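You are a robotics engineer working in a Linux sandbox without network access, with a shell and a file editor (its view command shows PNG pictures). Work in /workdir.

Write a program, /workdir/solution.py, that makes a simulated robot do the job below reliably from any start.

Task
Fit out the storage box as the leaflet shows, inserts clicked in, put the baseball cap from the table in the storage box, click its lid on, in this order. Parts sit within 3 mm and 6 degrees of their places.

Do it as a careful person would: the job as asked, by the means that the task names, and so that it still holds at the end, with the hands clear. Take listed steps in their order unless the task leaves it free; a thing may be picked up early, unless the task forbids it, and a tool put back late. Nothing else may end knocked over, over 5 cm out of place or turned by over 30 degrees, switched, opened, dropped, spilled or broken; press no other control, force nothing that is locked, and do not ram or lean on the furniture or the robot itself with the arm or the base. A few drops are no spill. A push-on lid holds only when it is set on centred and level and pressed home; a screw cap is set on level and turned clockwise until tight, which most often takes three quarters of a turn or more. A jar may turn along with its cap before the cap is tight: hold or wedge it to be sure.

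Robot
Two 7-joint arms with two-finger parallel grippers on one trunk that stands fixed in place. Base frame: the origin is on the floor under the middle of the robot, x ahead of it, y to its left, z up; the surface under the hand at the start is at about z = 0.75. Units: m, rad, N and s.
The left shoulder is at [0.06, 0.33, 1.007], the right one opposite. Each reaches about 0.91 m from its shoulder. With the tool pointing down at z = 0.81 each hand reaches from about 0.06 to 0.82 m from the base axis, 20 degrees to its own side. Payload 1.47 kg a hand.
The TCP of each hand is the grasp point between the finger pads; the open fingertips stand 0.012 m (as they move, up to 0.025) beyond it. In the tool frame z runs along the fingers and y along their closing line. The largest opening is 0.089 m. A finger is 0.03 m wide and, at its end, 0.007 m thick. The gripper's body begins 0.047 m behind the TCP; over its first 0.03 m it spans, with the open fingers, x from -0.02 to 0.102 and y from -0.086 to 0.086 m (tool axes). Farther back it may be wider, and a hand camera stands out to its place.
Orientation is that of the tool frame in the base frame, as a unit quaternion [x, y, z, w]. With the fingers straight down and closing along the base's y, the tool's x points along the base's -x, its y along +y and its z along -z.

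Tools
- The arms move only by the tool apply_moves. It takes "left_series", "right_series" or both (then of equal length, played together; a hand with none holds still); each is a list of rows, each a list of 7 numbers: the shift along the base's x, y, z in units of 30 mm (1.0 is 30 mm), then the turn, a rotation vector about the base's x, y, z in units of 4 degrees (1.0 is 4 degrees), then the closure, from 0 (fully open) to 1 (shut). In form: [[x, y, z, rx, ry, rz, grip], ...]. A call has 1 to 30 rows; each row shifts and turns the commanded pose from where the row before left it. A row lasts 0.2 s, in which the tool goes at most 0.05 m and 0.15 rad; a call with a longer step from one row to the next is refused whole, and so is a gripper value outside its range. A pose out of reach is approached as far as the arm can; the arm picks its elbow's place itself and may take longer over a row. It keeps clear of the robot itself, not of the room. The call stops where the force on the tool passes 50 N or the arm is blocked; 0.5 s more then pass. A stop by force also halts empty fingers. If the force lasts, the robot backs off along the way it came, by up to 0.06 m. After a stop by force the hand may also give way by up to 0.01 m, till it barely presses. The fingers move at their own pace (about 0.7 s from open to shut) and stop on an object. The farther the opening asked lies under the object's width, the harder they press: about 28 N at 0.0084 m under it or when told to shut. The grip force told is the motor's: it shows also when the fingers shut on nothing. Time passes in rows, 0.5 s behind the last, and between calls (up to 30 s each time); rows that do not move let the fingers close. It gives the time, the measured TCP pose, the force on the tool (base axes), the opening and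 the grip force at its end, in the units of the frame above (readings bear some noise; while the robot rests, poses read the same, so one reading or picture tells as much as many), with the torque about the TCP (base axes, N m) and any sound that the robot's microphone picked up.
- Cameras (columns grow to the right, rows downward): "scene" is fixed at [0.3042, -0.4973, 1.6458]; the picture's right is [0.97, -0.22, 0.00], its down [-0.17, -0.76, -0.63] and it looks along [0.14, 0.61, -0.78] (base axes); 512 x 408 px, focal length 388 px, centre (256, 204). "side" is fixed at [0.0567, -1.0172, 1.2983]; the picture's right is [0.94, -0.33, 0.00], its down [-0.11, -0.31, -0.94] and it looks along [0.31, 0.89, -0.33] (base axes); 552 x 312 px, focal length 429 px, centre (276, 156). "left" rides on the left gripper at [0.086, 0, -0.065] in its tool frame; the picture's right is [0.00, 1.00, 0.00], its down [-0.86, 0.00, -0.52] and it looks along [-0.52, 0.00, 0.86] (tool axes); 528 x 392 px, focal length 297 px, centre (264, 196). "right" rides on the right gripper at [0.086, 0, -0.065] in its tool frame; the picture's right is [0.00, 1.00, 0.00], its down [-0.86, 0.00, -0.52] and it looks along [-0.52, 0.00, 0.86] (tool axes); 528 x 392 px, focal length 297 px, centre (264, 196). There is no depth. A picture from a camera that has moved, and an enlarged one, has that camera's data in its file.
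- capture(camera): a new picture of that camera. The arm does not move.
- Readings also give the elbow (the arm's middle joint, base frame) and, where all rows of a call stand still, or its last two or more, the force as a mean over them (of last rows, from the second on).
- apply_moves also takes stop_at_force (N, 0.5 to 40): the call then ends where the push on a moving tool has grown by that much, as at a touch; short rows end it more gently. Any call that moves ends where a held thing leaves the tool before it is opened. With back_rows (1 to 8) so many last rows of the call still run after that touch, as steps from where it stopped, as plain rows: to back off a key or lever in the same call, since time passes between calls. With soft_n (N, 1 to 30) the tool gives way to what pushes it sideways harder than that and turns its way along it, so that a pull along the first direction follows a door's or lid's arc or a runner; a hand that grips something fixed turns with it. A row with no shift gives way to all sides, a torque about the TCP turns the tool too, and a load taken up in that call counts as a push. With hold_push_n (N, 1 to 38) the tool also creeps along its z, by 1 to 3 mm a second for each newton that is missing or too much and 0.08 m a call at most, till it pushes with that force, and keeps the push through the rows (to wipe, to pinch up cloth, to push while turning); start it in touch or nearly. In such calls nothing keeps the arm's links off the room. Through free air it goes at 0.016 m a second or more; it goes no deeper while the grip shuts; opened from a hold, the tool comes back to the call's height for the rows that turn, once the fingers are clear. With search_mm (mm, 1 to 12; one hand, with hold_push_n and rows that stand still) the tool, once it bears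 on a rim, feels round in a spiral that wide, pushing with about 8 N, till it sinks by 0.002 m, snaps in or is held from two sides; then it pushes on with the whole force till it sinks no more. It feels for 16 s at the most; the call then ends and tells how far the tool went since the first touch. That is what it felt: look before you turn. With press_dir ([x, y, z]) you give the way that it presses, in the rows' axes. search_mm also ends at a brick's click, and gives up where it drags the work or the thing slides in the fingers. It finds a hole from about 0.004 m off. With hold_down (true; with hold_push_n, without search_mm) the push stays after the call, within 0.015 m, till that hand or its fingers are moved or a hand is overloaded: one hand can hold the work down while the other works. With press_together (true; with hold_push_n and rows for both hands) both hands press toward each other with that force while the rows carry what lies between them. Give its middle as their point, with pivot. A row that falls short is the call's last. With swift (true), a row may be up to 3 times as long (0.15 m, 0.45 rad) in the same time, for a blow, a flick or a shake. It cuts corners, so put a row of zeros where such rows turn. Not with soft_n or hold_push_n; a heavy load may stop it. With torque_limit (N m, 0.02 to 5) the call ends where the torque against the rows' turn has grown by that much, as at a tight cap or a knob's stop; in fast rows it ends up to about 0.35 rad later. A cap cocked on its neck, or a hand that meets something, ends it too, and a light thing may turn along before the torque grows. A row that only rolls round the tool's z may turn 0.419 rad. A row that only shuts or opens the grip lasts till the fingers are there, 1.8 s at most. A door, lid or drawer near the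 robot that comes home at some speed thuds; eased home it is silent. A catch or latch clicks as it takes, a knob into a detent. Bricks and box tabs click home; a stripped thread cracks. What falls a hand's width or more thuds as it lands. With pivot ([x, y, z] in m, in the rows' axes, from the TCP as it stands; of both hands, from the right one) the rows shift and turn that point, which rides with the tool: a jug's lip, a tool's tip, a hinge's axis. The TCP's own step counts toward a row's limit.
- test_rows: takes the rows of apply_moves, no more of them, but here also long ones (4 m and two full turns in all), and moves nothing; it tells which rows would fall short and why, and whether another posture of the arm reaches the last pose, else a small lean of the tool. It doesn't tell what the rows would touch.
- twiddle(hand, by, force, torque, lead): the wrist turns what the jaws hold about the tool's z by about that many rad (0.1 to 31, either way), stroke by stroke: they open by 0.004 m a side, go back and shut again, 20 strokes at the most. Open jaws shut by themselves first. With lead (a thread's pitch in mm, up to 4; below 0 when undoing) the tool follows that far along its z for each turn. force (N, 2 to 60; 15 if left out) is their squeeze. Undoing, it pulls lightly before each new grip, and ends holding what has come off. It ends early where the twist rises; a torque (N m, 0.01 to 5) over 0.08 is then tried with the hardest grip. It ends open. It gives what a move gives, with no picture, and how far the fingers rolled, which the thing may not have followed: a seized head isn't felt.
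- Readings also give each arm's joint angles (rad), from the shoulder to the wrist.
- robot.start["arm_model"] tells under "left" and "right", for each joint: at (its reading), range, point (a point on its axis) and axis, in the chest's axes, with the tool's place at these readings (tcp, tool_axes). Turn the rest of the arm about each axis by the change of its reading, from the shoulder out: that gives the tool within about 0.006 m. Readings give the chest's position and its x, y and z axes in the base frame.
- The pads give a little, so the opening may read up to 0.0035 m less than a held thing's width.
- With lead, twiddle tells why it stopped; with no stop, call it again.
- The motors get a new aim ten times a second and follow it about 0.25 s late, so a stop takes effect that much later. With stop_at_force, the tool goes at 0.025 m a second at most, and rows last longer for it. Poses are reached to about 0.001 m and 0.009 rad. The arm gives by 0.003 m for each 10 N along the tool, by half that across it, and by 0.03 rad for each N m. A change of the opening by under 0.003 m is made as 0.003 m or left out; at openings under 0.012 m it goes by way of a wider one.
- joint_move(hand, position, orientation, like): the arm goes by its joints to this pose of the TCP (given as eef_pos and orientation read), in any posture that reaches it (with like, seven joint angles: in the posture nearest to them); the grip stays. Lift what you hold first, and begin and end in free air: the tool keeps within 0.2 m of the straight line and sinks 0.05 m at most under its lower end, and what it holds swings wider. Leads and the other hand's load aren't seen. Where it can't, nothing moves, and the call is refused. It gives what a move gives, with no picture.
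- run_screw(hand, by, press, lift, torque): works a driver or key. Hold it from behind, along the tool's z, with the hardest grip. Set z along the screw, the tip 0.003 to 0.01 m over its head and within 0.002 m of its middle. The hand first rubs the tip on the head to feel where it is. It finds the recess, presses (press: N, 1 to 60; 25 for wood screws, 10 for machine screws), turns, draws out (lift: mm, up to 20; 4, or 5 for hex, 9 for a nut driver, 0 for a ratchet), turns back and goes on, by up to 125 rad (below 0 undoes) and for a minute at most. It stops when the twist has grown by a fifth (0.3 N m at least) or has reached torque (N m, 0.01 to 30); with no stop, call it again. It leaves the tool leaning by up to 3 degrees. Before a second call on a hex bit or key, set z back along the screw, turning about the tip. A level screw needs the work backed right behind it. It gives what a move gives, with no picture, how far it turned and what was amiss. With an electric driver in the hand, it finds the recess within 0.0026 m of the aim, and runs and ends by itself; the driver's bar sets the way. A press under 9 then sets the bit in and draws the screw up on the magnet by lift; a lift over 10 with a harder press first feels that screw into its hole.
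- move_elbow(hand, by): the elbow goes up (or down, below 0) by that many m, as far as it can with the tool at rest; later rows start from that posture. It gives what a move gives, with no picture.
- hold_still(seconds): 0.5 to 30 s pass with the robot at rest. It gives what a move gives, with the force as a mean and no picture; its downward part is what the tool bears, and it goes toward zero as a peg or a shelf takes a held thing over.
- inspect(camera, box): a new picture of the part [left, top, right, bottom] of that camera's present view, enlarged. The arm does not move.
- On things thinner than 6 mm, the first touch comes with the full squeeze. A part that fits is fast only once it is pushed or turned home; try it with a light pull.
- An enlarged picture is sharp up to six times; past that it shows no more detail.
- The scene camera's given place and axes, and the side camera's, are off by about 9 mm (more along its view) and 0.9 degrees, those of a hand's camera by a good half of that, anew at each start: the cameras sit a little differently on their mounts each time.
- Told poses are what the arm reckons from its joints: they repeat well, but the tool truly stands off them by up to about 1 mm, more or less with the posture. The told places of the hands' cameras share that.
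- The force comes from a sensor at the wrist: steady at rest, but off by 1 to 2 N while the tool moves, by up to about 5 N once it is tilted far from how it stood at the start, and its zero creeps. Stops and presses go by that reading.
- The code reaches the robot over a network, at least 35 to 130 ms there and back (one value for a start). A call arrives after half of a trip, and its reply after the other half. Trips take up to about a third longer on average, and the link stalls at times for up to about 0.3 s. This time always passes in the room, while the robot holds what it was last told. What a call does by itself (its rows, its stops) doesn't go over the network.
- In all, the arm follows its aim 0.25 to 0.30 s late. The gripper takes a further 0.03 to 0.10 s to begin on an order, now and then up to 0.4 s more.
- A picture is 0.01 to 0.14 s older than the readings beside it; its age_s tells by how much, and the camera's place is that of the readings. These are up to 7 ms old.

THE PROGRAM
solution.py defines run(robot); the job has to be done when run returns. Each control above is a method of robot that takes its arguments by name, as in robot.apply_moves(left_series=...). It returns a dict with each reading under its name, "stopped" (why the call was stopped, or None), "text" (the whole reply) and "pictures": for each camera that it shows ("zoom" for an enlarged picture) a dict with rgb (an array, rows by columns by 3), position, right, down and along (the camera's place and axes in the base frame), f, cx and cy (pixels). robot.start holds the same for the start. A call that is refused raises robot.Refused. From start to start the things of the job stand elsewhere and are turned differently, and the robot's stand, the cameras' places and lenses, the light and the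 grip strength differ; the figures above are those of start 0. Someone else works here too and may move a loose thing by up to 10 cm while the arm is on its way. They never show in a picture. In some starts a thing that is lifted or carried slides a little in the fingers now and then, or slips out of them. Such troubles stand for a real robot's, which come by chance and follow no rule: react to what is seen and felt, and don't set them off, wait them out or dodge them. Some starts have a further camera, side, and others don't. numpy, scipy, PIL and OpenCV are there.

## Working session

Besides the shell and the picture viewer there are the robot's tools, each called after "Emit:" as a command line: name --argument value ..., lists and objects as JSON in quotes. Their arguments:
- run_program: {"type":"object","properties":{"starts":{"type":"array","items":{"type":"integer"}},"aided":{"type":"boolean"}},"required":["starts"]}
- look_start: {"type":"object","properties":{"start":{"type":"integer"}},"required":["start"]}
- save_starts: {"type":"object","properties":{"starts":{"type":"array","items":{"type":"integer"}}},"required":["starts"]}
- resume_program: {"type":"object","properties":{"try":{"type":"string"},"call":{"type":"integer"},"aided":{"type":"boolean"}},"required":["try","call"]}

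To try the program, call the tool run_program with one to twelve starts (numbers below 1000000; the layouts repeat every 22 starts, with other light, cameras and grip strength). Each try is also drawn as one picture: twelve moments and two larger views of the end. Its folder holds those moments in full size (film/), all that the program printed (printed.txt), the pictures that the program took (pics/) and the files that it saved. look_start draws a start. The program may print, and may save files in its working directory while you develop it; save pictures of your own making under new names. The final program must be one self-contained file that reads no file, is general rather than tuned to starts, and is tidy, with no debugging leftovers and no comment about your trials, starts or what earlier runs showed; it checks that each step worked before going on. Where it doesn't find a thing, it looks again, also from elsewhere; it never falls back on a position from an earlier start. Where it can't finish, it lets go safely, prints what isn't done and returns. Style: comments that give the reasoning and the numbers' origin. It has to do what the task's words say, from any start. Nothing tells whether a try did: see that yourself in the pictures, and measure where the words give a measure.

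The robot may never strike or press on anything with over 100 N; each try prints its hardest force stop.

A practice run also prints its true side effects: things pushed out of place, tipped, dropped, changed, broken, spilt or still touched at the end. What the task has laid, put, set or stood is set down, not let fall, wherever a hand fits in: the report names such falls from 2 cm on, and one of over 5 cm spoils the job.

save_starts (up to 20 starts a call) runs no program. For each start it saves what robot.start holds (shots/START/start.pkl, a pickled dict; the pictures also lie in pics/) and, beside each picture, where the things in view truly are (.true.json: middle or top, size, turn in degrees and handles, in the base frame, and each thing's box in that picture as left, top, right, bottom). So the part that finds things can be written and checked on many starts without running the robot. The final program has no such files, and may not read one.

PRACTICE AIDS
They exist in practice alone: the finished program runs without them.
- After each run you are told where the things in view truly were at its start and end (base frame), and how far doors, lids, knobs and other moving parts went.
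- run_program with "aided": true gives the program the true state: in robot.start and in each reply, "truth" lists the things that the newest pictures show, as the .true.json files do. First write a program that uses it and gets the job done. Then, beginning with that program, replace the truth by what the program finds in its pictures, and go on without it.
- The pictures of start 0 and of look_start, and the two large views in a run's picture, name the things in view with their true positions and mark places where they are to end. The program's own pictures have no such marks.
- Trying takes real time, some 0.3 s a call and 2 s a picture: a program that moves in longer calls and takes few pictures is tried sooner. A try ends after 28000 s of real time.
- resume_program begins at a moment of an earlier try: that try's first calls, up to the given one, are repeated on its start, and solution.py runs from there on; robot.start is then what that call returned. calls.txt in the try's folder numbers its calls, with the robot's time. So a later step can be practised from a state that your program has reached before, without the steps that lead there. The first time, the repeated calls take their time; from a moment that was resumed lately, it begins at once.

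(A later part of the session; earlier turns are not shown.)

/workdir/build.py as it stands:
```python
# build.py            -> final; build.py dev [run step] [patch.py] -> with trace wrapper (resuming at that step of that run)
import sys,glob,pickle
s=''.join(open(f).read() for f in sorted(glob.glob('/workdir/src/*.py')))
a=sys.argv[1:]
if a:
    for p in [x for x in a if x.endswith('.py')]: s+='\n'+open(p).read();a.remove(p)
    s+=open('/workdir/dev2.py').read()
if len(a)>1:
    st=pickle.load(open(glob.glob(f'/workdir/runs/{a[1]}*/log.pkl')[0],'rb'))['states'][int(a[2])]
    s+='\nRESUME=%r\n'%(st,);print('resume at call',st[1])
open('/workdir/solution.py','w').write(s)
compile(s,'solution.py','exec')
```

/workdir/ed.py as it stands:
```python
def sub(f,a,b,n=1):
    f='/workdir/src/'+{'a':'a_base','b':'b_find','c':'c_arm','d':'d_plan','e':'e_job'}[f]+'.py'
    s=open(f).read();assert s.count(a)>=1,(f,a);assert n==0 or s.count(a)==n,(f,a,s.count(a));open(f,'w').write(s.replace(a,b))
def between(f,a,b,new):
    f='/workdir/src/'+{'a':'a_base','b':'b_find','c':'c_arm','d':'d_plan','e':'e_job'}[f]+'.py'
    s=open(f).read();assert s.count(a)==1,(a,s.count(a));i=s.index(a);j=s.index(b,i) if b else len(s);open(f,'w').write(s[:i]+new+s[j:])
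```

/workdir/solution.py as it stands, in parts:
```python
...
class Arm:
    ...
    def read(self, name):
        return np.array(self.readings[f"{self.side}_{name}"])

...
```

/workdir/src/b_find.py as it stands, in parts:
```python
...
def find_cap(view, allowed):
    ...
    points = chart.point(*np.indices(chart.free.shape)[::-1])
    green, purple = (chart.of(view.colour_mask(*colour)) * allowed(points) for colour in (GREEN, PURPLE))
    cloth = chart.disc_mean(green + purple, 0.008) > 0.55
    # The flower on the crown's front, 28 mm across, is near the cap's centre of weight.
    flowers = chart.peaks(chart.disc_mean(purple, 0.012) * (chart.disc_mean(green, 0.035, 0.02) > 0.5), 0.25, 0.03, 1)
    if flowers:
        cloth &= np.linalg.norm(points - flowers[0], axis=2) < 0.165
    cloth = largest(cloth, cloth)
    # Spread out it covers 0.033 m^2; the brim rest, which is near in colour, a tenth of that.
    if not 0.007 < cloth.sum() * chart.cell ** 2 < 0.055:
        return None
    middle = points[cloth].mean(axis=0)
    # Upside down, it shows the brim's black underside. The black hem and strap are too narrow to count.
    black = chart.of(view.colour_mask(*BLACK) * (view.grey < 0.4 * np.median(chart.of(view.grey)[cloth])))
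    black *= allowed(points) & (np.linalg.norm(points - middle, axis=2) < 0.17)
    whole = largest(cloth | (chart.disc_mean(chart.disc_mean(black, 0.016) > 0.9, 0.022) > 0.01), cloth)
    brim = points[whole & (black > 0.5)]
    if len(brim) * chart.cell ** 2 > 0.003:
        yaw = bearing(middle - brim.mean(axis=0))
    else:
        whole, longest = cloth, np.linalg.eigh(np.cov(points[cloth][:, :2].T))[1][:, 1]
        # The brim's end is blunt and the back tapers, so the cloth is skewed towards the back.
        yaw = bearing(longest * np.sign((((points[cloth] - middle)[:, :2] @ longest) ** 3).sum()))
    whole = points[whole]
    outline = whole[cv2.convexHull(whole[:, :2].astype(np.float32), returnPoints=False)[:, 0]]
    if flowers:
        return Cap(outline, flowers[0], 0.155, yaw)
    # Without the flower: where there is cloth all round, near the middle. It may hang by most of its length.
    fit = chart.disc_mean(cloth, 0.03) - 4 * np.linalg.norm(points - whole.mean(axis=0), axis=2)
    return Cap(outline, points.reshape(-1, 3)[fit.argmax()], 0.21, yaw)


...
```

```bash
cd /workdir && cat src/c_arm.py
```

```text
# ---------------------------------------------------------------- the arms

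TRAVEL = TABLE + 0.21         # TCP height at which a held part clears the box's rim even if the move sags by 5 cm
SQUEEZE = 0.010               # asking this much under a thing's width gives the full grip


def hand(facing, lean=0.0):
    """Tool axes with the fingers down and the camera's side towards `facing`; `lean` swings the fingers
    that way, which lifts the camera. At a lean of 31 degrees the camera looks straight down."""
    return turn(UP, facing) @ turn([0, -1, 0], lean) @ np.diag([1.0, -1, -1])


def facing_of(R):
    return bearing(R[:, 1]) + 90


def tips_on(point, R, gap):
    """The tool's pose with the fingertips' lowest edge on a point. The tips are 24 mm wide."""
    return Pose(R, point - R @ [-0.012 if R[2, 0] > 0.1 else 0, 0, tip_depth(gap)])


def step_between(a, b):
    return np.r_[b.t - a.t, Rotation.from_matrix(b.R @ a.R.T).as_rotvec()]


def turn_between(a, b):
    return np.degrees(np.linalg.norm(step_between(a, b)[3:]))


def looking_at(point, distance, facing, slant=0.0):
    """Tool pose whose camera sees the point from that far, slanting outward from straight down."""
    R = hand(facing, MOUNT.tilt + slant)
    return Pose(R, point - R @ MOUNT((0, 0, distance)))


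class Chain:
    """An arm's joints, for telling beforehand what it can reach."""

    def __init__(self, start, side):
        model, chest = start["arm_model"][side], np.array(start["chest position"])
        self.at, self.limits = np.array(model["at"]), np.array(model["range"])
        self.points, self.axes = np.array(model["point"]) + chest, unit(model["axis"])
        self.tool = Pose(np.array(model["tool_axes"]).T, np.array(model["tcp"]) + chest)
        self.shoulder = self.points[0]

    def forward(self, angles):
        """The tool's pose, and a point on each joint's axis and its direction."""
        frame, points, axes = Pose(), [], []
        turns = Rotation.from_rotvec(self.axes * (angles - self.at)[:, None]).as_matrix()
        for point, axis, R in zip(self.points, self.axes, turns):
            points.append(frame(point))
            axes.append(frame.R @ axis)
            frame = frame * Pose(R, point - R @ point)
        return frame * self.tool, np.array(points), np.array(axes)

    def solve(self, target, seed=None):
        """Joint angles for a pose, 0.1 rad inside the limits, or None. Unless seeded otherwise the arm
        points at the target with its elbow up."""
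        if seed is None:
            wrist = target((0, 0, -0.2))
            azimuth = bearing(wrist - self.shoulder)
            roll = np.radians(wrap(facing_of(target.R) - azimuth)) * np.sign(self.axes[6] @ -self.tool.R[:, 2])
            seed = [np.radians(azimuth) * np.sign(self.axes[0, 2]), 0.2, 0, 1.3, 0, 1.1, roll]
        angles = np.array(seed, float)
        for _ in range(40):
            pose, points, axes = self.forward(angles)
            # An error of 1 rad is weighed as 0.3 m.
            error = np.r_[target.t - pose.t, 0.3 * Rotation.from_matrix(target.R @ pose.R.T).as_rotvec()]
            if np.linalg.norm(error) < 0.001:
                return angles
            J = np.r_[np.cross(axes, pose.t - points).T, 0.3 * axes.T]
            step = J.T @ np.linalg.solve(J @ J.T + 3e-4 * np.eye(6), error)
            angles = np.clip(angles + step * min(1, 0.4 / np.abs(step).max()), *(self.limits + [0.1, -0.1]).T)
        return None


class Arm:
    """One arm with its gripper and camera."""

    def __init__(self, robot, side, readings):
        self.robot, self.side, self.readings = robot, side, readings
        self.chain, self.eye = Chain(robot.start, side), Eye()
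        self.closure = 0.0                        # the grip that every row repeats
        self.snapped = False                      # whether a click has been heard since this was last reset
        self.free_force = self.force              # what the sensor reads with the hand in free air
        self.missed = []                          # poses that it has failed to get to, not to be planned again

    # ----- readings

    def read(self, name):
        return np.array(self.readings[f"{self.side}_{name}"])

    @property
    def pose(self):
        return Pose(Rotation.from_quat(self.read("orientation")).as_matrix(), self.read("eef_pos"))

    @property
    def gap(self):
        return float(self.read("finger_gap"))

    @property
    def force(self):
        return self.read("ft_force")

    @property
    def stopped(self):
        return self.readings["stopped"]

    @property
    def balked(self):
        # Where the upper arm stands upright or the wrist is straight, the arm takes only very short rows.
        return not self.stopped and "from this posture" in self.readings["text"]

    @property
    def gripping(self):
        # The motor's force shows also on nothing, but only with the fingers shut. Folded cloth is 2 mm thick.
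        return self.gap > 0.001 and self.read("grasp_force") > 1.5

    def note(self, reply):
        self.readings.update(reply)
        heard = " ".join(line for line in reply["text"].splitlines() if line.startswith("heard"))
        self.snapped |= "snap" in heard or "click" in heard
        if "left the tool" in (self.stopped or ""):
            raise Slip(f"what the {self.side} hand held has slipped out")

    def picture(self):
        return self.robot.capture(camera=self.side)["pictures"][self.side]

    def look(self):
        return View(self.picture(), self.eye, self.pose.t, self.gap)

    # ----- reach

    def azimuth(self, point):
        return bearing(point - self.chain.shoulder)

    def roll(self, target):
        """How far the hand is rolled from facing straight away from the shoulder."""
        return wrap(facing_of(target.R) - self.azimuth(target((0, 0, -0.2))))

    def reaches(self, target, ground=None, fold=3.0):
        """Whether the pose can be reached with 15 mm to spare, 20 degrees inside the wrist's range of roll,
        with the elbow folded by less than `fold` (its stop is at 3.16 rad) and the wrist clear of the ground."""
        wrist = target((0, 0, -0.25))
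        # The upper arm and the forearm together reach 0.73 m at most.
        if abs(self.roll(target)) > 155 or np.linalg.norm(wrist - self.chain.shoulder) > 0.73:
            return False
        # The trunk stands at the origin, and the other arm's upper arm at the mirror image of this shoulder.
        if min(apart(p, body) for p in (wrist, target.t) for body in ((0, 0), self.chain.shoulder * [1, -1, 1])) < 0.19:
            return False
        if any(apart(target.t, pose.t) < 0.025 and turn_between(target, pose) < 8 for pose in self.missed):
            return False
        spare = 0.015 * heading(self.azimuth(target.t))
        angles = self.chain.solve(target.shifted(spare))
        if angles is None or angles[3] > fold:
            return False
        # The wrist's joint stands 76 mm off the tool's axis, in a housing that has to miss the arm's own foot.
        joint = self.chain.forward(angles)[1][5] - spare
        if joint[2] < TABLE + 0.17 and apart(joint, self.chain.shoulder) < 0.24:
            return False
        return ground is None or ground.depth(joint + lathe([(0.04, -0.06), (0.085, -0.05)], 12), 0.020) < 0

    # ----- moves

    def rows(self, steps):
        """Steps (shift in m, rotation vector in rad) as the robot takes them, 30 to a call."""
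        # The robot's units are 30 mm and 4 degrees.
        rows = [[*(np.array(step[:3]) / 0.03), *(np.degrees(step[3:]) / 4), self.closure] for step in steps]
        return [{f"{self.side}_series": rows[first:first + 30]} for first in range(0, len(rows), 30)]

    def play(self, steps, settle=0, **options):
        """Make steps, one a row, and then rest for `settle` rows."""
        for call in self.rows(list(steps) + [np.zeros(6)] * settle):
            self.note(self.robot.apply_moves(**call, **options))
            if self.stopped or self.balked:
                return

    def shift(self, by, pace=0.01, settle=0, **options):
        """Shift in a straight line, `pace` metres a row."""
        goal = self.pose.t + by
        for _ in range(4):
            count = max(1, int(np.ceil(np.linalg.norm(by) / pace)))
            self.play([np.r_[np.divide(by, count), 0, 0, 0]] * count, settle, **options)
            if not self.balked:
                return
            by, pace = goal - self.pose.t, min(pace / 2, 0.002)

    def error_to(self, target):
        return step_between(self.pose, target)

    def line_to(self, target, pace):
        """Poses along a straight line, both ends included. The hand turns about the vertical the way round
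        that keeps its roll in range."""
        here = self.pose
        swing = 0.0
        if max(abs(here.R[2, 1]), abs(target.R[2, 1])) < 0.7:
            before, after = (self.roll(p) + self.azimuth(p((0, 0, -0.2))) for p in (here, target))
            swing = after - before
        rest = Rotation.from_matrix(turn(UP, -swing) @ target.R @ here.R.T).as_rotvec()
        # A row may turn by 0.15 rad; at a slow pace it turns less, as if about a point 0.2 m away.
        count = int(max(1, np.ceil(np.linalg.norm(target.t - here.t) / pace),
                        np.ceil((np.radians(abs(swing)) + np.linalg.norm(rest)) / min(0.13, 5 * pace))))
        return [Pose(turn(UP, swing * s) @ Rotation.from_rotvec(rest * s).as_matrix() @ here.R,
                     here.t + s * (target.t - here.t)) for s in np.linspace(0, 1, count + 1)]

    def follow(self, poses, **options):
        self.play(map(step_between, poses, poses[1:]), settle=1, **options)

    def can_follow(self, poses):
        """Whether the arm, from the posture it is in, keeps to these poses."""
        poses = poses[:-2:1 + len(poses) // 28] + poses[-2:]          # thinned to the 30 rows of a call
        reply = self.robot.test_rows(**self.rows(map(step_between, poses, poses[1:]))[0])
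        return "short" not in reply["text"]

    def move(self, target, pace=0.03, within=0.003, guard=None):
        """Go straight to a pose through free air, and correct what the readings show to be left over.
        With a guard (N), meeting something ends the move."""
        options = {"stop_at_force": guard} if guard else {}
        for _ in range(4):
            self.follow(self.line_to(target, pace), **options)
            # A turn that is left over counts by what it makes 0.1 m from the TCP.
            error = np.linalg.norm(self.error_to(target) * [1, 1, 1, 0.1, 0.1, 0.1])
            if error < within or self.stopped and (guard or error > 0.02):
                break
            if self.balked:
                pace = min(pace / 2, 0.002)
        if error > max(2 * within, 0.004):
            self.missed.append(target)
            raise Trouble(f"the {self.side} hand stopped {error / MM:.0f} mm short ({self.stopped or 'out of reach'})")

    def rise(self, height=TRAVEL):
        if self.pose.t[2] < height - 0.005:
            self.shift((height - self.pose.t[2]) * UP, pace=0.02)

    def repose(self, target, seed=None):
        """Go to a pose by the joints, into the posture that Chain.solve finds."""
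        angles = self.chain.solve(target, seed)
        if angles is None:
            raise Trouble(f"the {self.side} arm has no posture for a pose it needs")
        self.note(self.robot.joint_move(hand=self.side, position=list(target.t), like=list(angles),
                                        orientation=list(Rotation.from_matrix(target.R).as_quat())))

    def travel(self, target, within=0.003):
        """Go to a pose, by way of a safe height unless it is close by. Along straight lines the elbow and
        the wrist creep towards their stops, so the long way is made by the joints, into a fresh posture."""
        if apart(target.t, self.pose.t) > 0.04 or turn_between(target, self.pose) > 17:
            self.rise()
            above = target.at_height(max(target.t[2], TRAVEL))
            try:
                self.repose(above)
            except self.robot.Refused:
                # Where the joints find no way, a straight line mostly does, or ends where they find one.
                self.follow(self.line_to(above, 0.03))
                with suppress(self.robot.Refused):
                    self.repose(above)
                self.move(above, within=max(within, 0.01))
        # Down among the things it goes slowly enough for the robot's own force stop to act in time.
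        self.move(target, 0.012 if target.t[2] < min(TRAVEL, self.pose.t[2]) - 0.02 else 0.03, within)

    def open_to(self, gap):
        self.closure = float(np.clip(1 - gap / OPEN_GAP, 0, 1))
        self.play([], settle=1)

    # ----- contact

    def touch(self, depth):
        """Go down slowly till something bears the hand; tells whether that happened within the depth."""
        bottom, self.free_force = self.pose.t[2] - depth, self.force
        for _ in range(5):
            self.shift(min(-0.0005, bottom - self.pose.t[2]) * UP, pace=0.0015, stop_at_force=3)
            if not self.stopped:
                return False
            # A moving tool's force reading is off by up to 2 N, so the stop is confirmed by a push at rest.
            height = self.pose.t[2]
            self.shift(-0.002 * UP, settle=2)
            if self.force[2] - self.free_force[2] > 1.2:
                self.shift((0.002 - height + self.pose.t[2]) * UP)
                return True
        return False

    def press(self, most, sink=0.004):
        """From a touch, push straight down till something snaps, the force is `most` or the tool has
        sunk that far; then take the load off. The arm gives 0.3 to 0.7 mm a newton and bends outward as
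        it does, so each step also takes back what it finds of sideways drift and force."""
        start, sent, give = self.pose, np.zeros(6), 0.0004
        for _ in range(30):
            push = self.force - self.free_force
            if self.snapped or push[2] > most - 1 or start.t[2] - self.pose.t[2] > sink:
                break
            if push[2] > 8:
                give = np.clip((self.pose.t[2] - start.t[2] - sent[2]) / push[2], 0.0002, 0.001)
            step = self.error_to(start)
            step[:2] += 0.0003 * push[:2]
            step[2] = -min(0.003, (most - push[2]) * give)
            self.play([step])
            if self.stopped:
                return
            sent += step
        self.play([-(sent + self.error_to(start)) / 2] * 2)
```

```bash
cd /workdir && python3 - <<'E'
from ed import *
sub('b','''    # Spread out it covers 0.033 m^2; the brim rest, which is near in colour, a tenth of that.
    if not 0.007 < cloth.sum() * chart.cell ** 2 < 0.055:
        return None
''','''    # Spread out it covers 0.033 m^2; the brim rest, which is near in colour, a tenth of that.
    if not 0.007 < cloth.sum() * chart.cell ** 2 < 0.055:
        return None
''')
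sub('b','''    whole = points[whole]
    outline''','''    whole = points[whole]
    if len(whole) * chart.cell ** 2 < 0.011:
        return None
    outline''')
E
timeout 550 python3 t77.py 2>&1 | tail -30
```

```text
040_start24 [(0, 'survey', [0.0, 1.0], [10.0, 48.0], -153, 0.21), (56, '_cap/look_at', [0.0, 0.0], [4.0, -13.0], 0, 0.21)]
040_start26 [(0, 'survey', [0.0, 0.0], [4.0, 29.0], -161, 0.21)]
040_start28 []
040_start30 []
040_start31 []
040_start32 []
040_start34 []
040_start36 []
040_start38 [(0, 'survey', [-1.0, 18.0], [-6.0, 36.0], -148, 0.21)]
040_start40 [(0, 'survey', [0.0, 17.0], [14.0, 31.0], -148, 0.21), (62, '_cap/look_at', [0.0, 0.0], [2.0, -6.0], 0, 0.21)]
040_start42 [(43, '_cap/look_at', [0.0, 0.0], [3.0, -15.0], 0, 0.21)]
040_start43 [(0, 'survey', 'new', [0.23, -0.36])]
042_start49 [(0, 'survey', [-2.0, 18.0], [9.0, -31.0], -147, 0.21)]
042_start50 []
042_start53 []
042_start54 [(0, 'survey', [-1.0, 17.0], [12.0, 45.0], -155, 0.21)]
042_start55 [(0, 'survey', [-1.0, 21.0], [12.0, 56.0], -140, 0.21)]
042_start56 []
042_start57 [(0, 'survey', [0.0, 0.0], [12.0, 32.0], -156, 0.21)]
042_start59 []
042_start61 [(0, 'survey', [0.0, 0.0], [4.0, -56.0], -149, 0.21)]
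042_start63 []
042_start64 []
042_start65 []
235
```

```bash
cd /workdir && python3 build.py dev exp/inject2.py && python3 -c "import ast;ast.parse(open('solution.py').read())" && wc -l solution.py
```

```text
2478 solution.py
```

Emit:
run_program --starts '[23,25,26,27,29,30,31,38,39,106,108,43]' --aided true

```text
start 23: the program ran to its end; ended at 98 s after 71 calls; force stops 0; side effects: none; picture: runs/046_start23/film.png
truly, at the start (base frame, m): storage box middle [0.663, 0.208, 0.8], turned -88.0 degrees; crown support middle [0.536, -0.069, 0.779], turned 111.0 degrees; brim rest middle [0.441, -0.383, 0.768], turned -176.0 degrees; cedar ring middle [0.405, -0.318, 0.766], turned -72.0 degrees; drying capsule middle [0.543, -0.332, 0.768], turned 6.0 degrees; cedar ring middle [0.461, -0.297, 0.766], turned -91.0 degrees; drying capsule middle [0.579, -0.361, 0.76], turned 8.0 degrees; baseball cap middle [0.761, -0.054, 0.771], its own corners [[0.623, 0.027, 0.768], [0.624, -0.12, 0.764], [0.839, -0.131, 0.764], [0.835, 0.0, 0.753]], 72% lying open; storage box top [0.663, 0.208, 0.753], turned -88.0 degrees; box lid middle [0.6, 0.52, 0.758], turned -90.0 degrees; cap storage board middle [0.464, -0.172, 0.754], turned -91.0 degrees
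truly, at the end (base frame, m): storage box middle [0.663, 0.208, 0.8], turned -88.0 degrees; crown support middle [0.536, -0.069, 0.779], turned 111.0 degrees; brim rest middle [0.441, -0.383, 0.768], turned -176.0 degrees; cedar ring middle [0.405, -0.318, 0.766], turned -72.0 degrees; drying capsule middle [0.543, -0.332, 0.768], turned 6.0 degrees; cedar ring middle [0.461, -0.297, 0.766], turned -91.0 degrees; drying capsule middle [0.579, -0.361, 0.76], turned 8.0 degrees; baseball cap middle [0.761, -0.054, 0.771], its own corners [[0.623, 0.027, 0.768], [0.624, -0.12, 0.764], [0.839, -0.131, 0.764], [0.835, 0.0, 0.753]], 72% lying open; storage box top [0.663, 0.208, 0.753], turned -88.0 degrees; box lid middle [0.6, 0.52, 0.758], turned -90.0 degrees; cap storage board middle [0.464, -0.172, 0.754], turned -91.0 degrees; cap brush middle [0.609, -0.728, 0.766], turned -62.0 degrees
laying in the crown support: 'Grip' object has no attribute 'lean'
laying in the crown support: 'Grip' object has no attribute 'lean'
laying in the crown support: 'Grip' object has no attribute 'lean'
laying in the crown support: 'Grip' object has no attribute 'lean'
Not done: laying in the crown support; fitting a brim rest; fitting a cedar ring; checking the inserts; centring the crown support; putting in the cap; clicking the lid on

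start 25: the program ran to its end; ended at 87 s after 68 calls; force stops 0; side effects: none; picture: runs/046_start25/film.png
truly, at the start (base frame, m): storage box middle [0.613, 0.358, 0.8], turned -88.0 degrees; crown support middle [0.477, 0.045, 0.779], turned 113.0 degrees; brim rest middle [0.404, -0.266, 0.768], turned 156.0 degrees; cedar ring middle [0.368, -0.158, 0.766], turned -15.0 degrees; drying capsule middle [0.55, -0.223, 0.76], turned 3.0 degrees; cedar ring middle [0.448, -0.181, 0.766], turned 91.0 degrees; drying capsule middle [0.48, -0.117, 0.768], turned 67.0 degrees; baseball cap middle [0.711, 0.097, 0.769], its own corners [[0.573, 0.177, 0.76], [0.575, 0.031, 0.767], [0.79, 0.021, 0.766], [0.786, 0.151, 0.754]], 73% lying open; storage box top [0.613, 0.358, 0.753], turned -88.0 degrees; box lid middle [0.55, 0.67, 0.758], turned -90.0 degrees; cap storage board middle [0.415, -0.022, 0.754], turned -87.0 degrees
truly, at the end (base frame, m): storage box middle [0.613, 0.358, 0.8], turned -88.0 degrees; crown support middle [0.477, 0.045, 0.779], turned 113.0 degrees; brim rest middle [0.404, -0.266, 0.768], turned 156.0 degrees; cedar ring middle [0.368, -0.158, 0.766], turned -15.0 degrees; drying capsule middle [0.55, -0.223, 0.76], turned 3.0 degrees; cedar ring middle [0.448, -0.181, 0.766], turned 91.0 degrees; drying capsule middle [0.48, -0.117, 0.768], turned 67.0 degrees; baseball cap middle [0.711, 0.097, 0.769], its own corners [[0.573, 0.177, 0.76], [0.575, 0.031, 0.767], [0.79, 0.021, 0.766], [0.786, 0.151, 0.754]], 73% lying open; storage box top [0.613, 0.358, 0.753], turned -88.0 degrees; box lid middle [0.55, 0.67, 0.758], turned -90.0 degrees; cap storage board middle [0.415, -0.022, 0.754], turned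 -87.0 degrees; cap brush middle [0.559, -0.578, 0.766], turned -62.0 degrees; lint roller roll middle [0.572, -0.757, 0.776], turned to 0.0 degrees (shut 0.0, open 360.0); lint roller middle [0.565, -0.808, 0.776], turned 82.0 degrees
truly, parts that move: lint roller roll turns from 0 (shut) to 360 (open) degrees: 0 at the start, 0 to 0 on the way, 0 at the end
laying in the crown support: 'Grip' object has no attribute 'lean'
laying in the crown support: 'Grip' object has no attribute 'lean'
laying in the crown support: 'Grip' object has no attribute 'lean'
laying in the crown support: 'Grip' object has no attribute 'lean'
Not done: laying in the crown support; fitting a brim rest; fitting a cedar ring; checking the inserts; centring the crown support; putting in the cap; clicking the lid on

start 26: the program ran to its end; ended at 83 s after 67 calls; force stops 0; side effects: none; picture: runs/046_start26/film.png
truly, at the start (base frame, m): storage box middle [0.649, 0.307, 0.8], turned -88.0 degrees; crown support middle [0.556, -0.025, 0.779], turned 65.0 degrees; brim rest middle [0.37, -0.305, 0.768], turned 48.0 degrees; cedar ring middle [0.572, -0.261, 0.766], turned -65.0 degrees; drying capsule middle [0.453, -0.285, 0.768], turned -58.0 degrees; cedar ring middle [0.5, -0.21, 0.766], turned 147.0 degrees; drying capsule middle [0.512, -0.273, 0.768], turned 178.0 degrees; baseball cap middle [0.758, 0.049, 0.766], its own corners [[0.621, 0.13, 0.753], [0.622, -0.017, 0.762], [0.836, -0.028, 0.774], [0.833, 0.103, 0.756]], 72% lying open; storage box top [0.649, 0.307, 0.753], turned -88.0 degrees; box lid middle [0.588, 0.619, 0.758], turned -90.0 degrees; cap storage board middle [0.48, -0.081, 0.754], turned -92.0 degrees
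truly, at the end (base frame, m): storage box middle [0.649, 0.307, 0.8], turned -88.0 degrees; crown support middle [0.556, -0.025, 0.779], turned 65.0 degrees; brim rest middle [0.37, -0.305, 0.768], turned 48.0 degrees; cedar ring middle [0.572, -0.261, 0.766], turned -65.0 degrees; drying capsule middle [0.453, -0.285, 0.768], turned -58.0 degrees; cedar ring middle [0.5, -0.21, 0.766], turned 147.0 degrees; drying capsule middle [0.512, -0.273, 0.768], turned 178.0 degrees; baseball cap middle [0.758, 0.049, 0.766], its own corners [[0.621, 0.13, 0.753], [0.622, -0.017, 0.762], [0.836, -0.028, 0.774], [0.833, 0.103, 0.756]], 72% lying open; storage box top [0.649, 0.307, 0.753], turned -88.0 degrees; box lid middle [0.588, 0.619, 0.758], turned -90.0 degrees; cap storage board middle [0.48, -0.081, 0.754], turned -92.0 degrees; cap brush middle [0.609, -0.628, 0.766], turned -62.0 degrees; lint roller roll middle [0.622, -0.807, 0.776], turned to 0.0 degrees (shut 0.0, open 360.0)
truly, parts that move: lint roller roll turns from 0 (shut) to 360 (open) degrees: 0 at the start, 0 to 0 on the way, 0 at the end
laying in the crown support: 'Grip' object has no attribute 'lean'
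laying in the crown support: 'Grip' object has no attribute 'lean'
laying in the crown support: 'Grip' object has no attribute 'lean'
laying in the crown support: 'Grip' object has no attribute 'lean'
Not done: laying in the crown support; fitting a brim rest; fitting a cedar ring; checking the inserts; centring the crown support; putting in the cap; clicking the lid on

start 27: the program ran to its end; ended at 97 s after 75 calls; force stops 0; side effects: none; picture: runs/046_start27/film.png
truly, at the start (base frame, m): storage box middle [0.62, 0.198, 0.8], turned -91.0 degrees; crown support middle [0.512, -0.113, 0.779], turned -127.0 degrees; brim rest middle [0.402, -0.42, 0.768], turned -59.0 degrees; cedar ring middle [0.359, -0.323, 0.766], turned -91.0 degrees; drying capsule middle [0.486, -0.359, 0.768], turned 168.0 degrees; cedar ring middle [0.429, -0.325, 0.766], turned -91.0 degrees; drying capsule middle [0.516, -0.404, 0.768], turned 160.0 degrees; baseball cap middle [0.712, -0.056, 0.775], its own corners [[0.571, 0.016, 0.76], [0.578, -0.124, 0.803], [0.79, -0.13, 0.76], [0.784, -0.001, 0.752]], 71% lying open; storage box top [0.62, 0.198, 0.753], turned -91.0 degrees; box lid middle [0.573, 0.513, 0.758], turned -93.0 degrees; cap storage board middle [0.431, -0.2, 0.754], turned -91.0 degrees
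truly, at the end (base frame, m): storage box middle [0.62, 0.198, 0.8], turned -91.0 degrees; crown support middle [0.512, -0.113, 0.779], turned -127.0 degrees; brim rest middle [0.402, -0.42, 0.768], turned -59.0 degrees; cedar ring middle [0.359, -0.323, 0.766], turned -91.0 degrees; drying capsule middle [0.486, -0.359, 0.768], turned 168.0 degrees; cedar ring middle [0.429, -0.325, 0.766], turned -91.0 degrees; drying capsule middle [0.516, -0.404, 0.768], turned 160.0 degrees; baseball cap middle [0.712, -0.056, 0.775], its own corners [[0.571, 0.016, 0.76], [0.578, -0.124, 0.803], [0.79, -0.13, 0.76], [0.784, -0.001, 0.752]], 71% lying open; storage box top [0.62, 0.198, 0.753], turned -91.0 degrees; box lid middle [0.573, 0.513, 0.758], turned -93.0 degrees; cap storage board middle [0.431, -0.2, 0.754], turned -91.0 degrees; cap brush middle [0.559, -0.728, 0.766], turned -62.0 degrees
laying in the crown support: 'Grip' object has no attribute 'lean'
laying in the crown support: 'Grip' object has no attribute 'lean'
laying in the crown support: 'Grip' object has no attribute 'lean'
laying in the crown support: 'Grip' object has no attribute 'lean'
Not done: laying in the crown support; fitting a brim rest; fitting a cedar ring; checking the inserts; centring the crown support; putting in the cap; clicking the lid on

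start 29: the program ran to its end; ended at 89 s after 69 calls; force stops 0; side effects: none; picture: runs/046_start29/film.png
truly, at the start (base frame, m): storage box middle [0.619, 0.294, 0.8], turned -88.0 degrees; crown support middle [0.54, 0.047, 0.78], turned -96.0 degrees; brim rest middle [0.432, -0.334, 0.768], turned -156.0 degrees; cedar ring middle [0.493, -0.253, 0.766], turned 120.0 degrees; drying capsule middle [0.549, -0.296, 0.768], turned -64.0 degrees; cedar ring middle [0.562, -0.112, 0.766], turned -90.0 degrees; drying capsule middle [0.382, -0.123, 0.768], turned -44.0 degrees; baseball cap middle [0.766, 0.047, 0.774], its own corners [[0.629, 0.127, 0.779], [0.634, -0.018, 0.783], [0.843, -0.033, 0.765], [0.835, 0.097, 0.759]], 68% lying open; storage box top [0.619, 0.294, 0.753], turned -88.0 degrees; box lid middle [0.556, 0.606, 0.758], turned -90.0 degrees; cap storage board middle [0.466, -0.094, 0.754], turned -84.0 degrees
truly, at the end (base frame, m): storage box middle [0.619, 0.294, 0.8], turned -88.0 degrees; crown support middle [0.54, 0.047, 0.78], turned -96.0 degrees; brim rest middle [0.432, -0.334, 0.768], turned -156.0 degrees; cedar ring middle [0.493, -0.253, 0.766], turned 120.0 degrees; drying capsule middle [0.549, -0.296, 0.768], turned -64.0 degrees; cedar ring middle [0.562, -0.112, 0.766], turned -90.0 degrees; drying capsule middle [0.382, -0.123, 0.768], turned -44.0 degrees; baseball cap middle [0.766, 0.047, 0.774], its own corners [[0.629, 0.127, 0.779], [0.634, -0.018, 0.783], [0.843, -0.033, 0.765], [0.835, 0.097, 0.759]], 68% lying open; storage box top [0.619, 0.294, 0.753], turned -88.0 degrees; box lid middle [0.556, 0.606, 0.758], turned -90.0 degrees; cap storage board middle [0.466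, -0.094, 0.754], turned -84.0 degrees; cap brush middle [0.609, -0.628, 0.766], turned -62.0 degrees; lint roller roll middle [0.622, -0.807, 0.776], turned to 0.0 degrees (shut 0.0, open 360.0)
truly, parts that move: lint roller roll turns from 0 (shut) to 360 (open) degrees: 0 at the start, 0 to 0 on the way, 0 at the end
laying in the crown support: 'Grip' object has no attribute 'lean'
laying in the crown support: 'Grip' object has no attribute 'lean'
laying in the crown support: 'Grip' object has no attribute 'lean'
laying in the crown support: 'Grip' object has no attribute 'lean'
Not done: laying in the crown support; fitting a brim rest; fitting a cedar ring; checking the inserts; centring the crown support; putting in the cap; clicking the lid on

start 30: the program ran to its end; ended at 99 s after 72 calls; force stops 0; side effects: none; picture: runs/046_start30/film.png
truly, at the start (base frame, m): storage box middle [0.653, 0.207, 0.8], turned -89.0 degrees; crown support middle [0.527, -0.048, 0.779], turned 78.0 degrees; brim rest middle [0.456, -0.418, 0.768], turned 113.0 degrees; cedar ring middle [0.391, -0.312, 0.766], turned -97.0 degrees; drying capsule middle [0.381, -0.237, 0.768], turned 39.0 degrees; cedar ring middle [0.452, -0.311, 0.766], turned 9.0 degrees; drying capsule middle [0.358, -0.401, 0.768], turned -144.0 degrees; baseball cap middle [0.762, -0.052, 0.769], its own corners [[0.623, 0.027, 0.76], [0.625, -0.119, 0.767], [0.84, -0.129, 0.766], [0.836, 0.002, 0.754]], 73% lying open; storage box top [0.653, 0.207, 0.753], turned -89.0 degrees; box lid middle [0.595, 0.52, 0.758], turned -91.0 degrees; cap storage board middle [0.475, -0.196, 0.754], turned -97.0 degrees
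truly, at the end (base frame, m): storage box middle [0.653, 0.207, 0.8], turned -89.0 degrees; crown support middle [0.527, -0.048, 0.779], turned 78.0 degrees; brim rest middle [0.456, -0.418, 0.768], turned 113.0 degrees; cedar ring middle [0.391, -0.312, 0.766], turned -97.0 degrees; drying capsule middle [0.381, -0.237, 0.768], turned 39.0 degrees; cedar ring middle [0.452, -0.311, 0.766], turned 9.0 degrees; drying capsule middle [0.358, -0.401, 0.768], turned -144.0 degrees; baseball cap middle [0.762, -0.052, 0.769], its own corners [[0.623, 0.027, 0.76], [0.625, -0.119, 0.767], [0.84, -0.129, 0.766], [0.836, 0.002, 0.754]], 73% lying open; storage box top [0.653, 0.207, 0.753], turned -89.0 degrees; box lid middle [0.595, 0.52, 0.758], turned -91.0 degrees; cap storage board middle [0.475, -0.196, 0.754], turned -97.0 degrees; cap brush middle [0.609, -0.728, 0.766], turned -62.0 degrees
laying in the crown support: 'Grip' object has no attribute 'lean'
laying in the crown support: 'Grip' object has no attribute 'lean'
laying in the crown support: 'Grip' object has no attribute 'lean'
laying in the crown support: 'Grip' object has no attribute 'lean'
Not done: laying in the crown support; fitting a brim rest; fitting a cedar ring; checking the inserts; centring the crown support; putting in the cap; clicking the lid on

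start 31: the program ran to its end; ended at 81 s after 68 calls; force stops 0; side effects: none; picture: runs/046_start31/film.png
truly, at the start (base frame, m): storage box middle [0.457, 0.299, 0.8], turned -90.0 degrees; crown support middle [0.4, 0.08, 0.779], turned 91.0 degrees; brim rest middle [0.294, -0.309, 0.768], turned -45.0 degrees; cedar ring middle [0.272, -0.2, 0.766], turned -92.0 degrees; drying capsule middle [0.408, -0.243, 0.768], turned 54.0 degrees; cedar ring middle [0.407, -0.331, 0.763], turned -1.0 degrees; drying capsule middle [0.345, -0.199, 0.768], turned -114.0 degrees; baseball cap middle [0.66, 0.045, 0.766], its own corners [[0.522, 0.125, 0.766], [0.525, -0.022, 0.757], [0.74, -0.03, 0.768], [0.734, 0.101, 0.756]], 73% lying open; storage box top [0.457, 0.299, 0.753], turned -90.0 degrees; box lid middle [0.405, 0.613, 0.758], turned -92.0 degrees; cap storage board middle [0.346, -0.077, 0.754], turned -92.0 degrees
truly, at the end (base frame, m): storage box middle [0.457, 0.299, 0.8], turned -90.0 degrees; crown support middle [0.4, 0.08, 0.779], turned 91.0 degrees; brim rest middle [0.294, -0.309, 0.768], turned -45.0 degrees; cedar ring middle [0.272, -0.2, 0.766], turned -92.0 degrees; drying capsule middle [0.408, -0.243, 0.768], turned 54.0 degrees; cedar ring middle [0.407, -0.331, 0.763], turned -1.0 degrees; drying capsule middle [0.345, -0.199, 0.768], turned -114.0 degrees; baseball cap middle [0.66, 0.045, 0.766], its own corners [[0.522, 0.125, 0.766], [0.525, -0.022, 0.757], [0.74, -0.03, 0.768], [0.734, 0.101, 0.756]], 73% lying open; storage box top [0.457, 0.299, 0.753], turned -90.0 degrees; box lid middle [0.405, 0.613, 0.758], turned -92.0 degrees; cap storage board middle [0.346, -0.077, 0.754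], turned -92.0 degrees; cap brush middle [0.509, -0.628, 0.766], turned -62.0 degrees; lint roller roll middle [0.522, -0.807, 0.776], turned to 0.0 degrees (shut 0.0, open 360.0); lint roller middle [0.515, -0.858, 0.776], turned 82.0 degrees; sponge middle [0.69, -0.685, 0.766]
truly, parts that move: lint roller roll turns from 0 (shut) to 360 (open) degrees: 0 at the start, 0 to 0 on the way, 0 at the end
laying in the crown support: 'Grip' object has no attribute 'lean'
laying in the crown support: 'Grip' object has no attribute 'lean'
laying in the crown support: 'Grip' object has no attribute 'lean'
laying in the crown support: 'Grip' object has no attribute 'lean'
Not done: laying in the crown support; fitting a brim rest; fitting a cedar ring; checking the inserts; centring the crown support; putting in the cap; clicking the lid on

start 38: the program ran to its end; ended at 84 s after 68 calls; force stops 0; side effects: none; picture: runs/046_start38/film.png
truly, at the start (base frame, m): storage box middle [0.619, 0.403, 0.8], turned -85.0 degrees; crown support middle [0.547, 0.078, 0.78], turned -97.0 degrees; brim rest middle [0.432, -0.236, 0.766], turned -32.0 degrees; cedar ring middle [0.371, -0.118, 0.766], turned 53.0 degrees; drying capsule middle [0.421, -0.166, 0.768], turned -91.0 degrees; cedar ring middle [0.462, -0.11, 0.766], turned -90.0 degrees; drying capsule middle [0.548, -0.106, 0.768], turned 78.0 degrees; baseball cap middle [0.766, 0.145, 0.774], its own corners [[0.627, 0.222, 0.768], [0.632, 0.078, 0.788], [0.842, 0.069, 0.756], [0.839, 0.2, 0.752]], 71% lying open; storage box top [0.619, 0.403, 0.753], turned -85.0 degrees; box lid middle [0.538, 0.71, 0.758], turned -87.0 degrees; cap storage board middle [0.461,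 0.015, 0.754], turned -90.0 degrees
truly, at the end (base frame, m): storage box middle [0.619, 0.403, 0.8], turned -85.0 degrees; crown support middle [0.547, 0.078, 0.78], turned -97.0 degrees; brim rest middle [0.432, -0.236, 0.766], turned -32.0 degrees; cedar ring middle [0.371, -0.118, 0.766], turned 53.0 degrees; drying capsule middle [0.421, -0.166, 0.768], turned -91.0 degrees; cedar ring middle [0.462, -0.11, 0.766], turned -90.0 degrees; drying capsule middle [0.548, -0.106, 0.768], turned 78.0 degrees; baseball cap middle [0.766, 0.145, 0.774], its own corners [[0.627, 0.222, 0.768], [0.632, 0.078, 0.788], [0.842, 0.069, 0.756], [0.839, 0.2, 0.752]], 71% lying open; storage box top [0.619, 0.403, 0.753], turned -85.0 degrees; box lid middle [0.538, 0.71, 0.758], turned -87.0 degrees; cap storage board middle [0.461, 0.015, 0.754], turned -90.0 degrees; cap brush middle [0.609, -0.528, 0.766], turned -62.0 degrees; lint roller roll middle [0.622, -0.707, 0.776], turned to 0.0 degrees (shut 0.0, open 360.0); lint roller middle [0.615, -0.758, 0.776], turned 82.0 degrees
truly, parts that move: lint roller roll turns from 0 (shut) to 360 (open) degrees: 0 at the start, 0 to 0 on the way, 0 at the end
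laying in the crown support: 'Grip' object has no attribute 'lean'
laying in the crown support: 'Grip' object has no attribute 'lean'
laying in the crown support: 'Grip' object has no attribute 'lean'
laying in the crown support: 'Grip' object has no attribute 'lean'
Not done: laying in the crown support; fitting a brim rest; fitting a cedar ring; checking the inserts; centring the crown support; putting in the cap; clicking the lid on

start 39: the program ran to its end; ended at 86 s after 71 calls; force stops 0; side effects: none; picture: runs/046_start39/film.png
truly, at the start (base frame, m): storage box middle [0.604, 0.359, 0.8], turned -88.0 degrees; crown support middle [0.457, 0.112, 0.779], turned 88.0 degrees; brim rest middle [0.322, -0.21, 0.768], turned -45.0 degrees; cedar ring middle [0.469, -0.139, 0.766], turned 180.0 degrees; drying capsule middle [0.541, -0.116, 0.76], turned 22.0 degrees; cedar ring middle [0.41, -0.146, 0.766], turned -157.0 degrees; drying capsule middle [0.505, -0.238, 0.768], turned -139.0 degrees; baseball cap middle [0.711, 0.096, 0.768], its own corners [[0.573, 0.176, 0.767], [0.576, 0.029, 0.765], [0.79, 0.02, 0.764], [0.785, 0.151, 0.754]], 72% lying open; storage box top [0.604, 0.359, 0.753], turned -88.0 degrees; box lid middle [0.541, 0.671, 0.758], turned -90.0 degrees; cap storage board middle [0.419, -0.021, 0.754], turned -90.0 degrees
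truly, at the end (base frame, m): storage box middle [0.604, 0.359, 0.8], turned -88.0 degrees; crown support middle [0.457, 0.112, 0.779], turned 88.0 degrees; brim rest middle [0.322, -0.21, 0.768], turned -45.0 degrees; cedar ring middle [0.469, -0.139, 0.766], turned 180.0 degrees; drying capsule middle [0.541, -0.116, 0.76], turned 22.0 degrees; cedar ring middle [0.41, -0.146, 0.766], turned -157.0 degrees; drying capsule middle [0.505, -0.238, 0.768], turned -139.0 degrees; baseball cap middle [0.711, 0.096, 0.768], its own corners [[0.573, 0.176, 0.767], [0.576, 0.029, 0.765], [0.79, 0.02, 0.764], [0.785, 0.151, 0.754]], 72% lying open; storage box top [0.604, 0.359, 0.753], turned -88.0 degrees; box lid middle [0.541, 0.671, 0.758], turned -90.0 degrees; cap storage board middle [0.419, -0.021, 0.754], turned -90.0 degrees; cap brush middle [0.559, -0.578, 0.766], turned -62.0 degrees; lint roller roll middle [0.572, -0.757, 0.776], turned to 0.0 degrees (shut 0.0, open 360.0)
truly, parts that move: lint roller roll turns from 0 (shut) to 360 (open) degrees: 0 at the start, 0 to 0 on the way, 0 at the end
laying in the crown support: 'Grip' object has no attribute 'lean'
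laying in the crown support: 'Grip' object has no attribute 'lean'
laying in the crown support: 'Grip' object has no attribute 'lean'
laying in the crown support: 'Grip' object has no attribute 'lean'
Not done: laying in the crown support; fitting a brim rest; fitting a cedar ring; checking the inserts; centring the crown support; putting in the cap; clicking the lid on

start 106: the program ran to its end; ended at 100 s after 69 calls; force stops 0; side effects: none; picture: runs/046_start106/film.png
truly, at the start (base frame, m): storage box middle [0.625, 0.391, 0.8], turned -89.0 degrees; crown support middle [0.528, 0.126, 0.778], turned 75.0 degrees; brim rest middle [0.371, -0.211, 0.768], turned -143.0 degrees; cedar ring middle [0.31, 0.109, 0.764], turned 97.0 degrees; drying capsule middle [0.477, -0.065, 0.768], turned -113.0 degrees; cedar ring middle [0.523, -0.222, 0.764], turned -162.0 degrees; drying capsule middle [0.329, -0.039, 0.768], turned 86.0 degrees; baseball cap middle [0.713, 0.145, 0.769], its own corners [[0.576, 0.223, 0.754], [0.576, 0.078, 0.768], [0.791, 0.069, 0.76], [0.788, 0.199, 0.752]], 73% lying open; storage box top [0.625, 0.391, 0.753], turned -89.0 degrees; box lid middle [0.568, 0.704, 0.758], turned -91.0 degrees; cap storage board middle [0.415, 0.015, 0.754], turned -90.0 degrees
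truly, at the end (base frame, m): storage box middle [0.625, 0.391, 0.8], turned -89.0 degrees; crown support middle [0.528, 0.126, 0.778], turned 75.0 degrees; brim rest middle [0.371, -0.211, 0.768], turned -143.0 degrees; cedar ring middle [0.31, 0.109, 0.764], turned 97.0 degrees; drying capsule middle [0.477, -0.065, 0.768], turned -113.0 degrees; cedar ring middle [0.523, -0.222, 0.764], turned -162.0 degrees; drying capsule middle [0.329, -0.039, 0.768], turned 86.0 degrees; baseball cap middle [0.713, 0.145, 0.769], its own corners [[0.576, 0.223, 0.754], [0.576, 0.078, 0.768], [0.791, 0.069, 0.76], [0.788, 0.199, 0.752]], 73% lying open; storage box top [0.625, 0.391, 0.753], turned -89.0 degrees; box lid middle [0.568, 0.704, 0.758], turned -91.0 degrees; cap storage board middle [0.415, 0.015, 0.754], turned -90.0 degrees; cap brush middle [0.559, -0.528, 0.766], turned -62.0 degrees; lint roller roll middle [0.572, -0.707, 0.776], turned to 0.0 degrees (shut 0.0, open 360.0); lint roller middle [0.565, -0.758, 0.776], turned 82.0 degrees
truly, parts that move: lint roller roll turns from 0 (shut) to 360 (open) degrees: 0 at the start, 0 to 0 on the way, 0 at the end
laying in the crown support: 'Grip' object has no attribute 'lean'
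laying in the crown support: 'Grip' object has no attribute 'lean'
laying in the crown support: 'Grip' object has no attribute 'lean'
laying in the crown support: 'Grip' object has no attribute 'lean'
Not done: laying in the crown support; fitting a brim rest; fitting a cedar ring; checking the inserts; centring the crown support; putting in the cap; clicking the lid on

start 108: the program ran to its end; ended at 82 s after 68 calls; force stops 0; side effects: none; picture: runs/046_start108/film.png
truly, at the start (base frame, m): storage box middle [0.55, 0.397, 0.8], turned -89.0 degrees; crown support middle [0.44, 0.047, 0.779], turned 92.0 degrees; brim rest middle [0.352, -0.222, 0.768], turned -22.0 degrees; cedar ring middle [0.424, 0.212, 0.766], turned 89.0 degrees; drying capsule middle [0.448, -0.105, 0.773], turned -84.0 degrees; cedar ring middle [0.38, -0.126, 0.766], turned 58.0 degrees; drying capsule middle [0.203, -0.095, 0.76], turned -180.0 degrees; baseball cap middle [0.661, 0.148, 0.767], its own corners [[0.526, 0.231, 0.753], [0.524, 0.084, 0.762], [0.739, 0.071, 0.766], [0.737, 0.201, 0.753]], 72% lying open; storage box top [0.55, 0.397, 0.753], turned -89.0 degrees; box lid middle [0.491, 0.71, 0.758], turned -91.0 degrees; cap storage board middle [0.364, 0.013, 0.754], turned -84.0 degrees
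truly, at the end (base frame, m): storage box middle [0.55, 0.397, 0.8], turned -89.0 degrees; crown support middle [0.44, 0.047, 0.779], turned 92.0 degrees; brim rest middle [0.352, -0.222, 0.768], turned -22.0 degrees; cedar ring middle [0.424, 0.212, 0.766], turned 89.0 degrees; drying capsule middle [0.448, -0.105, 0.773], turned -84.0 degrees; cedar ring middle [0.38, -0.126, 0.766], turned 58.0 degrees; drying capsule middle [0.203, -0.095, 0.76], turned -180.0 degrees; baseball cap middle [0.661, 0.148, 0.767], its own corners [[0.526, 0.231, 0.753], [0.524, 0.084, 0.762], [0.739, 0.071, 0.766], [0.737, 0.201, 0.753]], 72% lying open; storage box top [0.55, 0.397, 0.753], turned -89.0 degrees; box lid middle [0.491, 0.71, 0.758], turned -91.0 degrees; cap storage board middle [0.364, 0.013, 0.754], turned -84.0 degrees; cap brush middle [0.509, -0.528, 0.766], turned -62.0 degrees; lint roller roll middle [0.522, -0.707, 0.776], turned to 0.0 degrees (shut 0.0, open 360.0); lint roller middle [0.515, -0.758, 0.776], turned 82.0 degrees; sponge middle [0.69, -0.585, 0.766]
truly, parts that move: lint roller roll turns from 0 (shut) to 360 (open) degrees: 0 at the start, 0 to 0 on the way, 0 at the end
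laying in the crown support: 'Grip' object has no attribute 'lean'
laying in the crown support: 'Grip' object has no attribute 'lean'
laying in the crown support: 'Grip' object has no attribute 'lean'
laying in the crown support: 'Grip' object has no attribute 'lean'
Not done: laying in the crown support; fitting a brim rest; fitting a cedar ring; checking the inserts; centring the crown support; putting in the cap; clicking the lid on

start 43: the program ran to its end; ended at 84 s after 68 calls; force stops 0; side effects: none; picture: runs/046_start43/film.png
truly, at the start (base frame, m): storage box middle [0.663, 0.408, 0.8], turned -88.0 degrees; crown support middle [0.557, 0.102, 0.779], turned 45.0 degrees; brim rest middle [0.359, -0.224, 0.765], turned -86.0 degrees; cedar ring middle [0.365, -0.122, 0.764], turned 54.0 degrees; drying capsule middle [0.544, -0.115, 0.773], turned -92.0 degrees; cedar ring middle [0.492, -0.134, 0.766], turned -140.0 degrees; drying capsule middle [0.552, -0.182, 0.768], turned 169.0 degrees; baseball cap middle [0.761, 0.147, 0.767], its own corners [[0.624, 0.227, 0.753], [0.625, 0.08, 0.762], [0.839, 0.072, 0.769], [0.836, 0.202, 0.754]], 73% lying open; storage box top [0.663, 0.408, 0.753], turned -88.0 degrees; box lid middle [0.6, 0.72, 0.758], turned -90.0 degrees; cap storage board middle [0.476, 0.013, 0.754], turned -92.0 degrees
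truly, at the end (base frame, m): storage box middle [0.663, 0.408, 0.8], turned -88.0 degrees; crown support middle [0.557, 0.102, 0.779], turned 45.0 degrees; brim rest middle [0.359, -0.224, 0.765], turned -86.0 degrees; cedar ring middle [0.365, -0.122, 0.764], turned 54.0 degrees; drying capsule middle [0.544, -0.115, 0.773], turned -92.0 degrees; cedar ring middle [0.492, -0.134, 0.766], turned -140.0 degrees; drying capsule middle [0.552, -0.182, 0.768], turned 169.0 degrees; baseball cap middle [0.761, 0.147, 0.767], its own corners [[0.624, 0.227, 0.753], [0.625, 0.08, 0.762], [0.839, 0.072, 0.769], [0.836, 0.202, 0.754]], 73% lying open; storage box top [0.663, 0.408, 0.753], turned -88.0 degrees; box lid middle [0.6, 0.72, 0.758], turned -90.0 degrees; cap storage board middle [0.476, 0.013, 0.754], turned -92.0 degrees; cap brush middle [0.609, -0.528, 0.766], turned -62.0 degrees; lint roller roll middle [0.622, -0.707, 0.776], turned to 0.0 degrees (shut 0.0, open 360.0); lint roller middle [0.615, -0.758, 0.776], turned 82.0 degrees
truly, parts that move: lint roller roll turns from 0 (shut) to 360 (open) degrees: 0 at the start, 0 to 0 on the way, 0 at the end
laying in the crown support: 'Grip' object has no attribute 'lean'
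laying in the crown support: 'Grip' object has no attribute 'lean'
laying in the crown support: 'Grip' object has no attribute 'lean'
laying in the crown support: 'Grip' object has no attribute 'lean'
Not done: laying in the crown support; fitting a brim rest; fitting a cedar ring; checking the inserts; centring the crown support; putting in the cap; clicking the lid on
```

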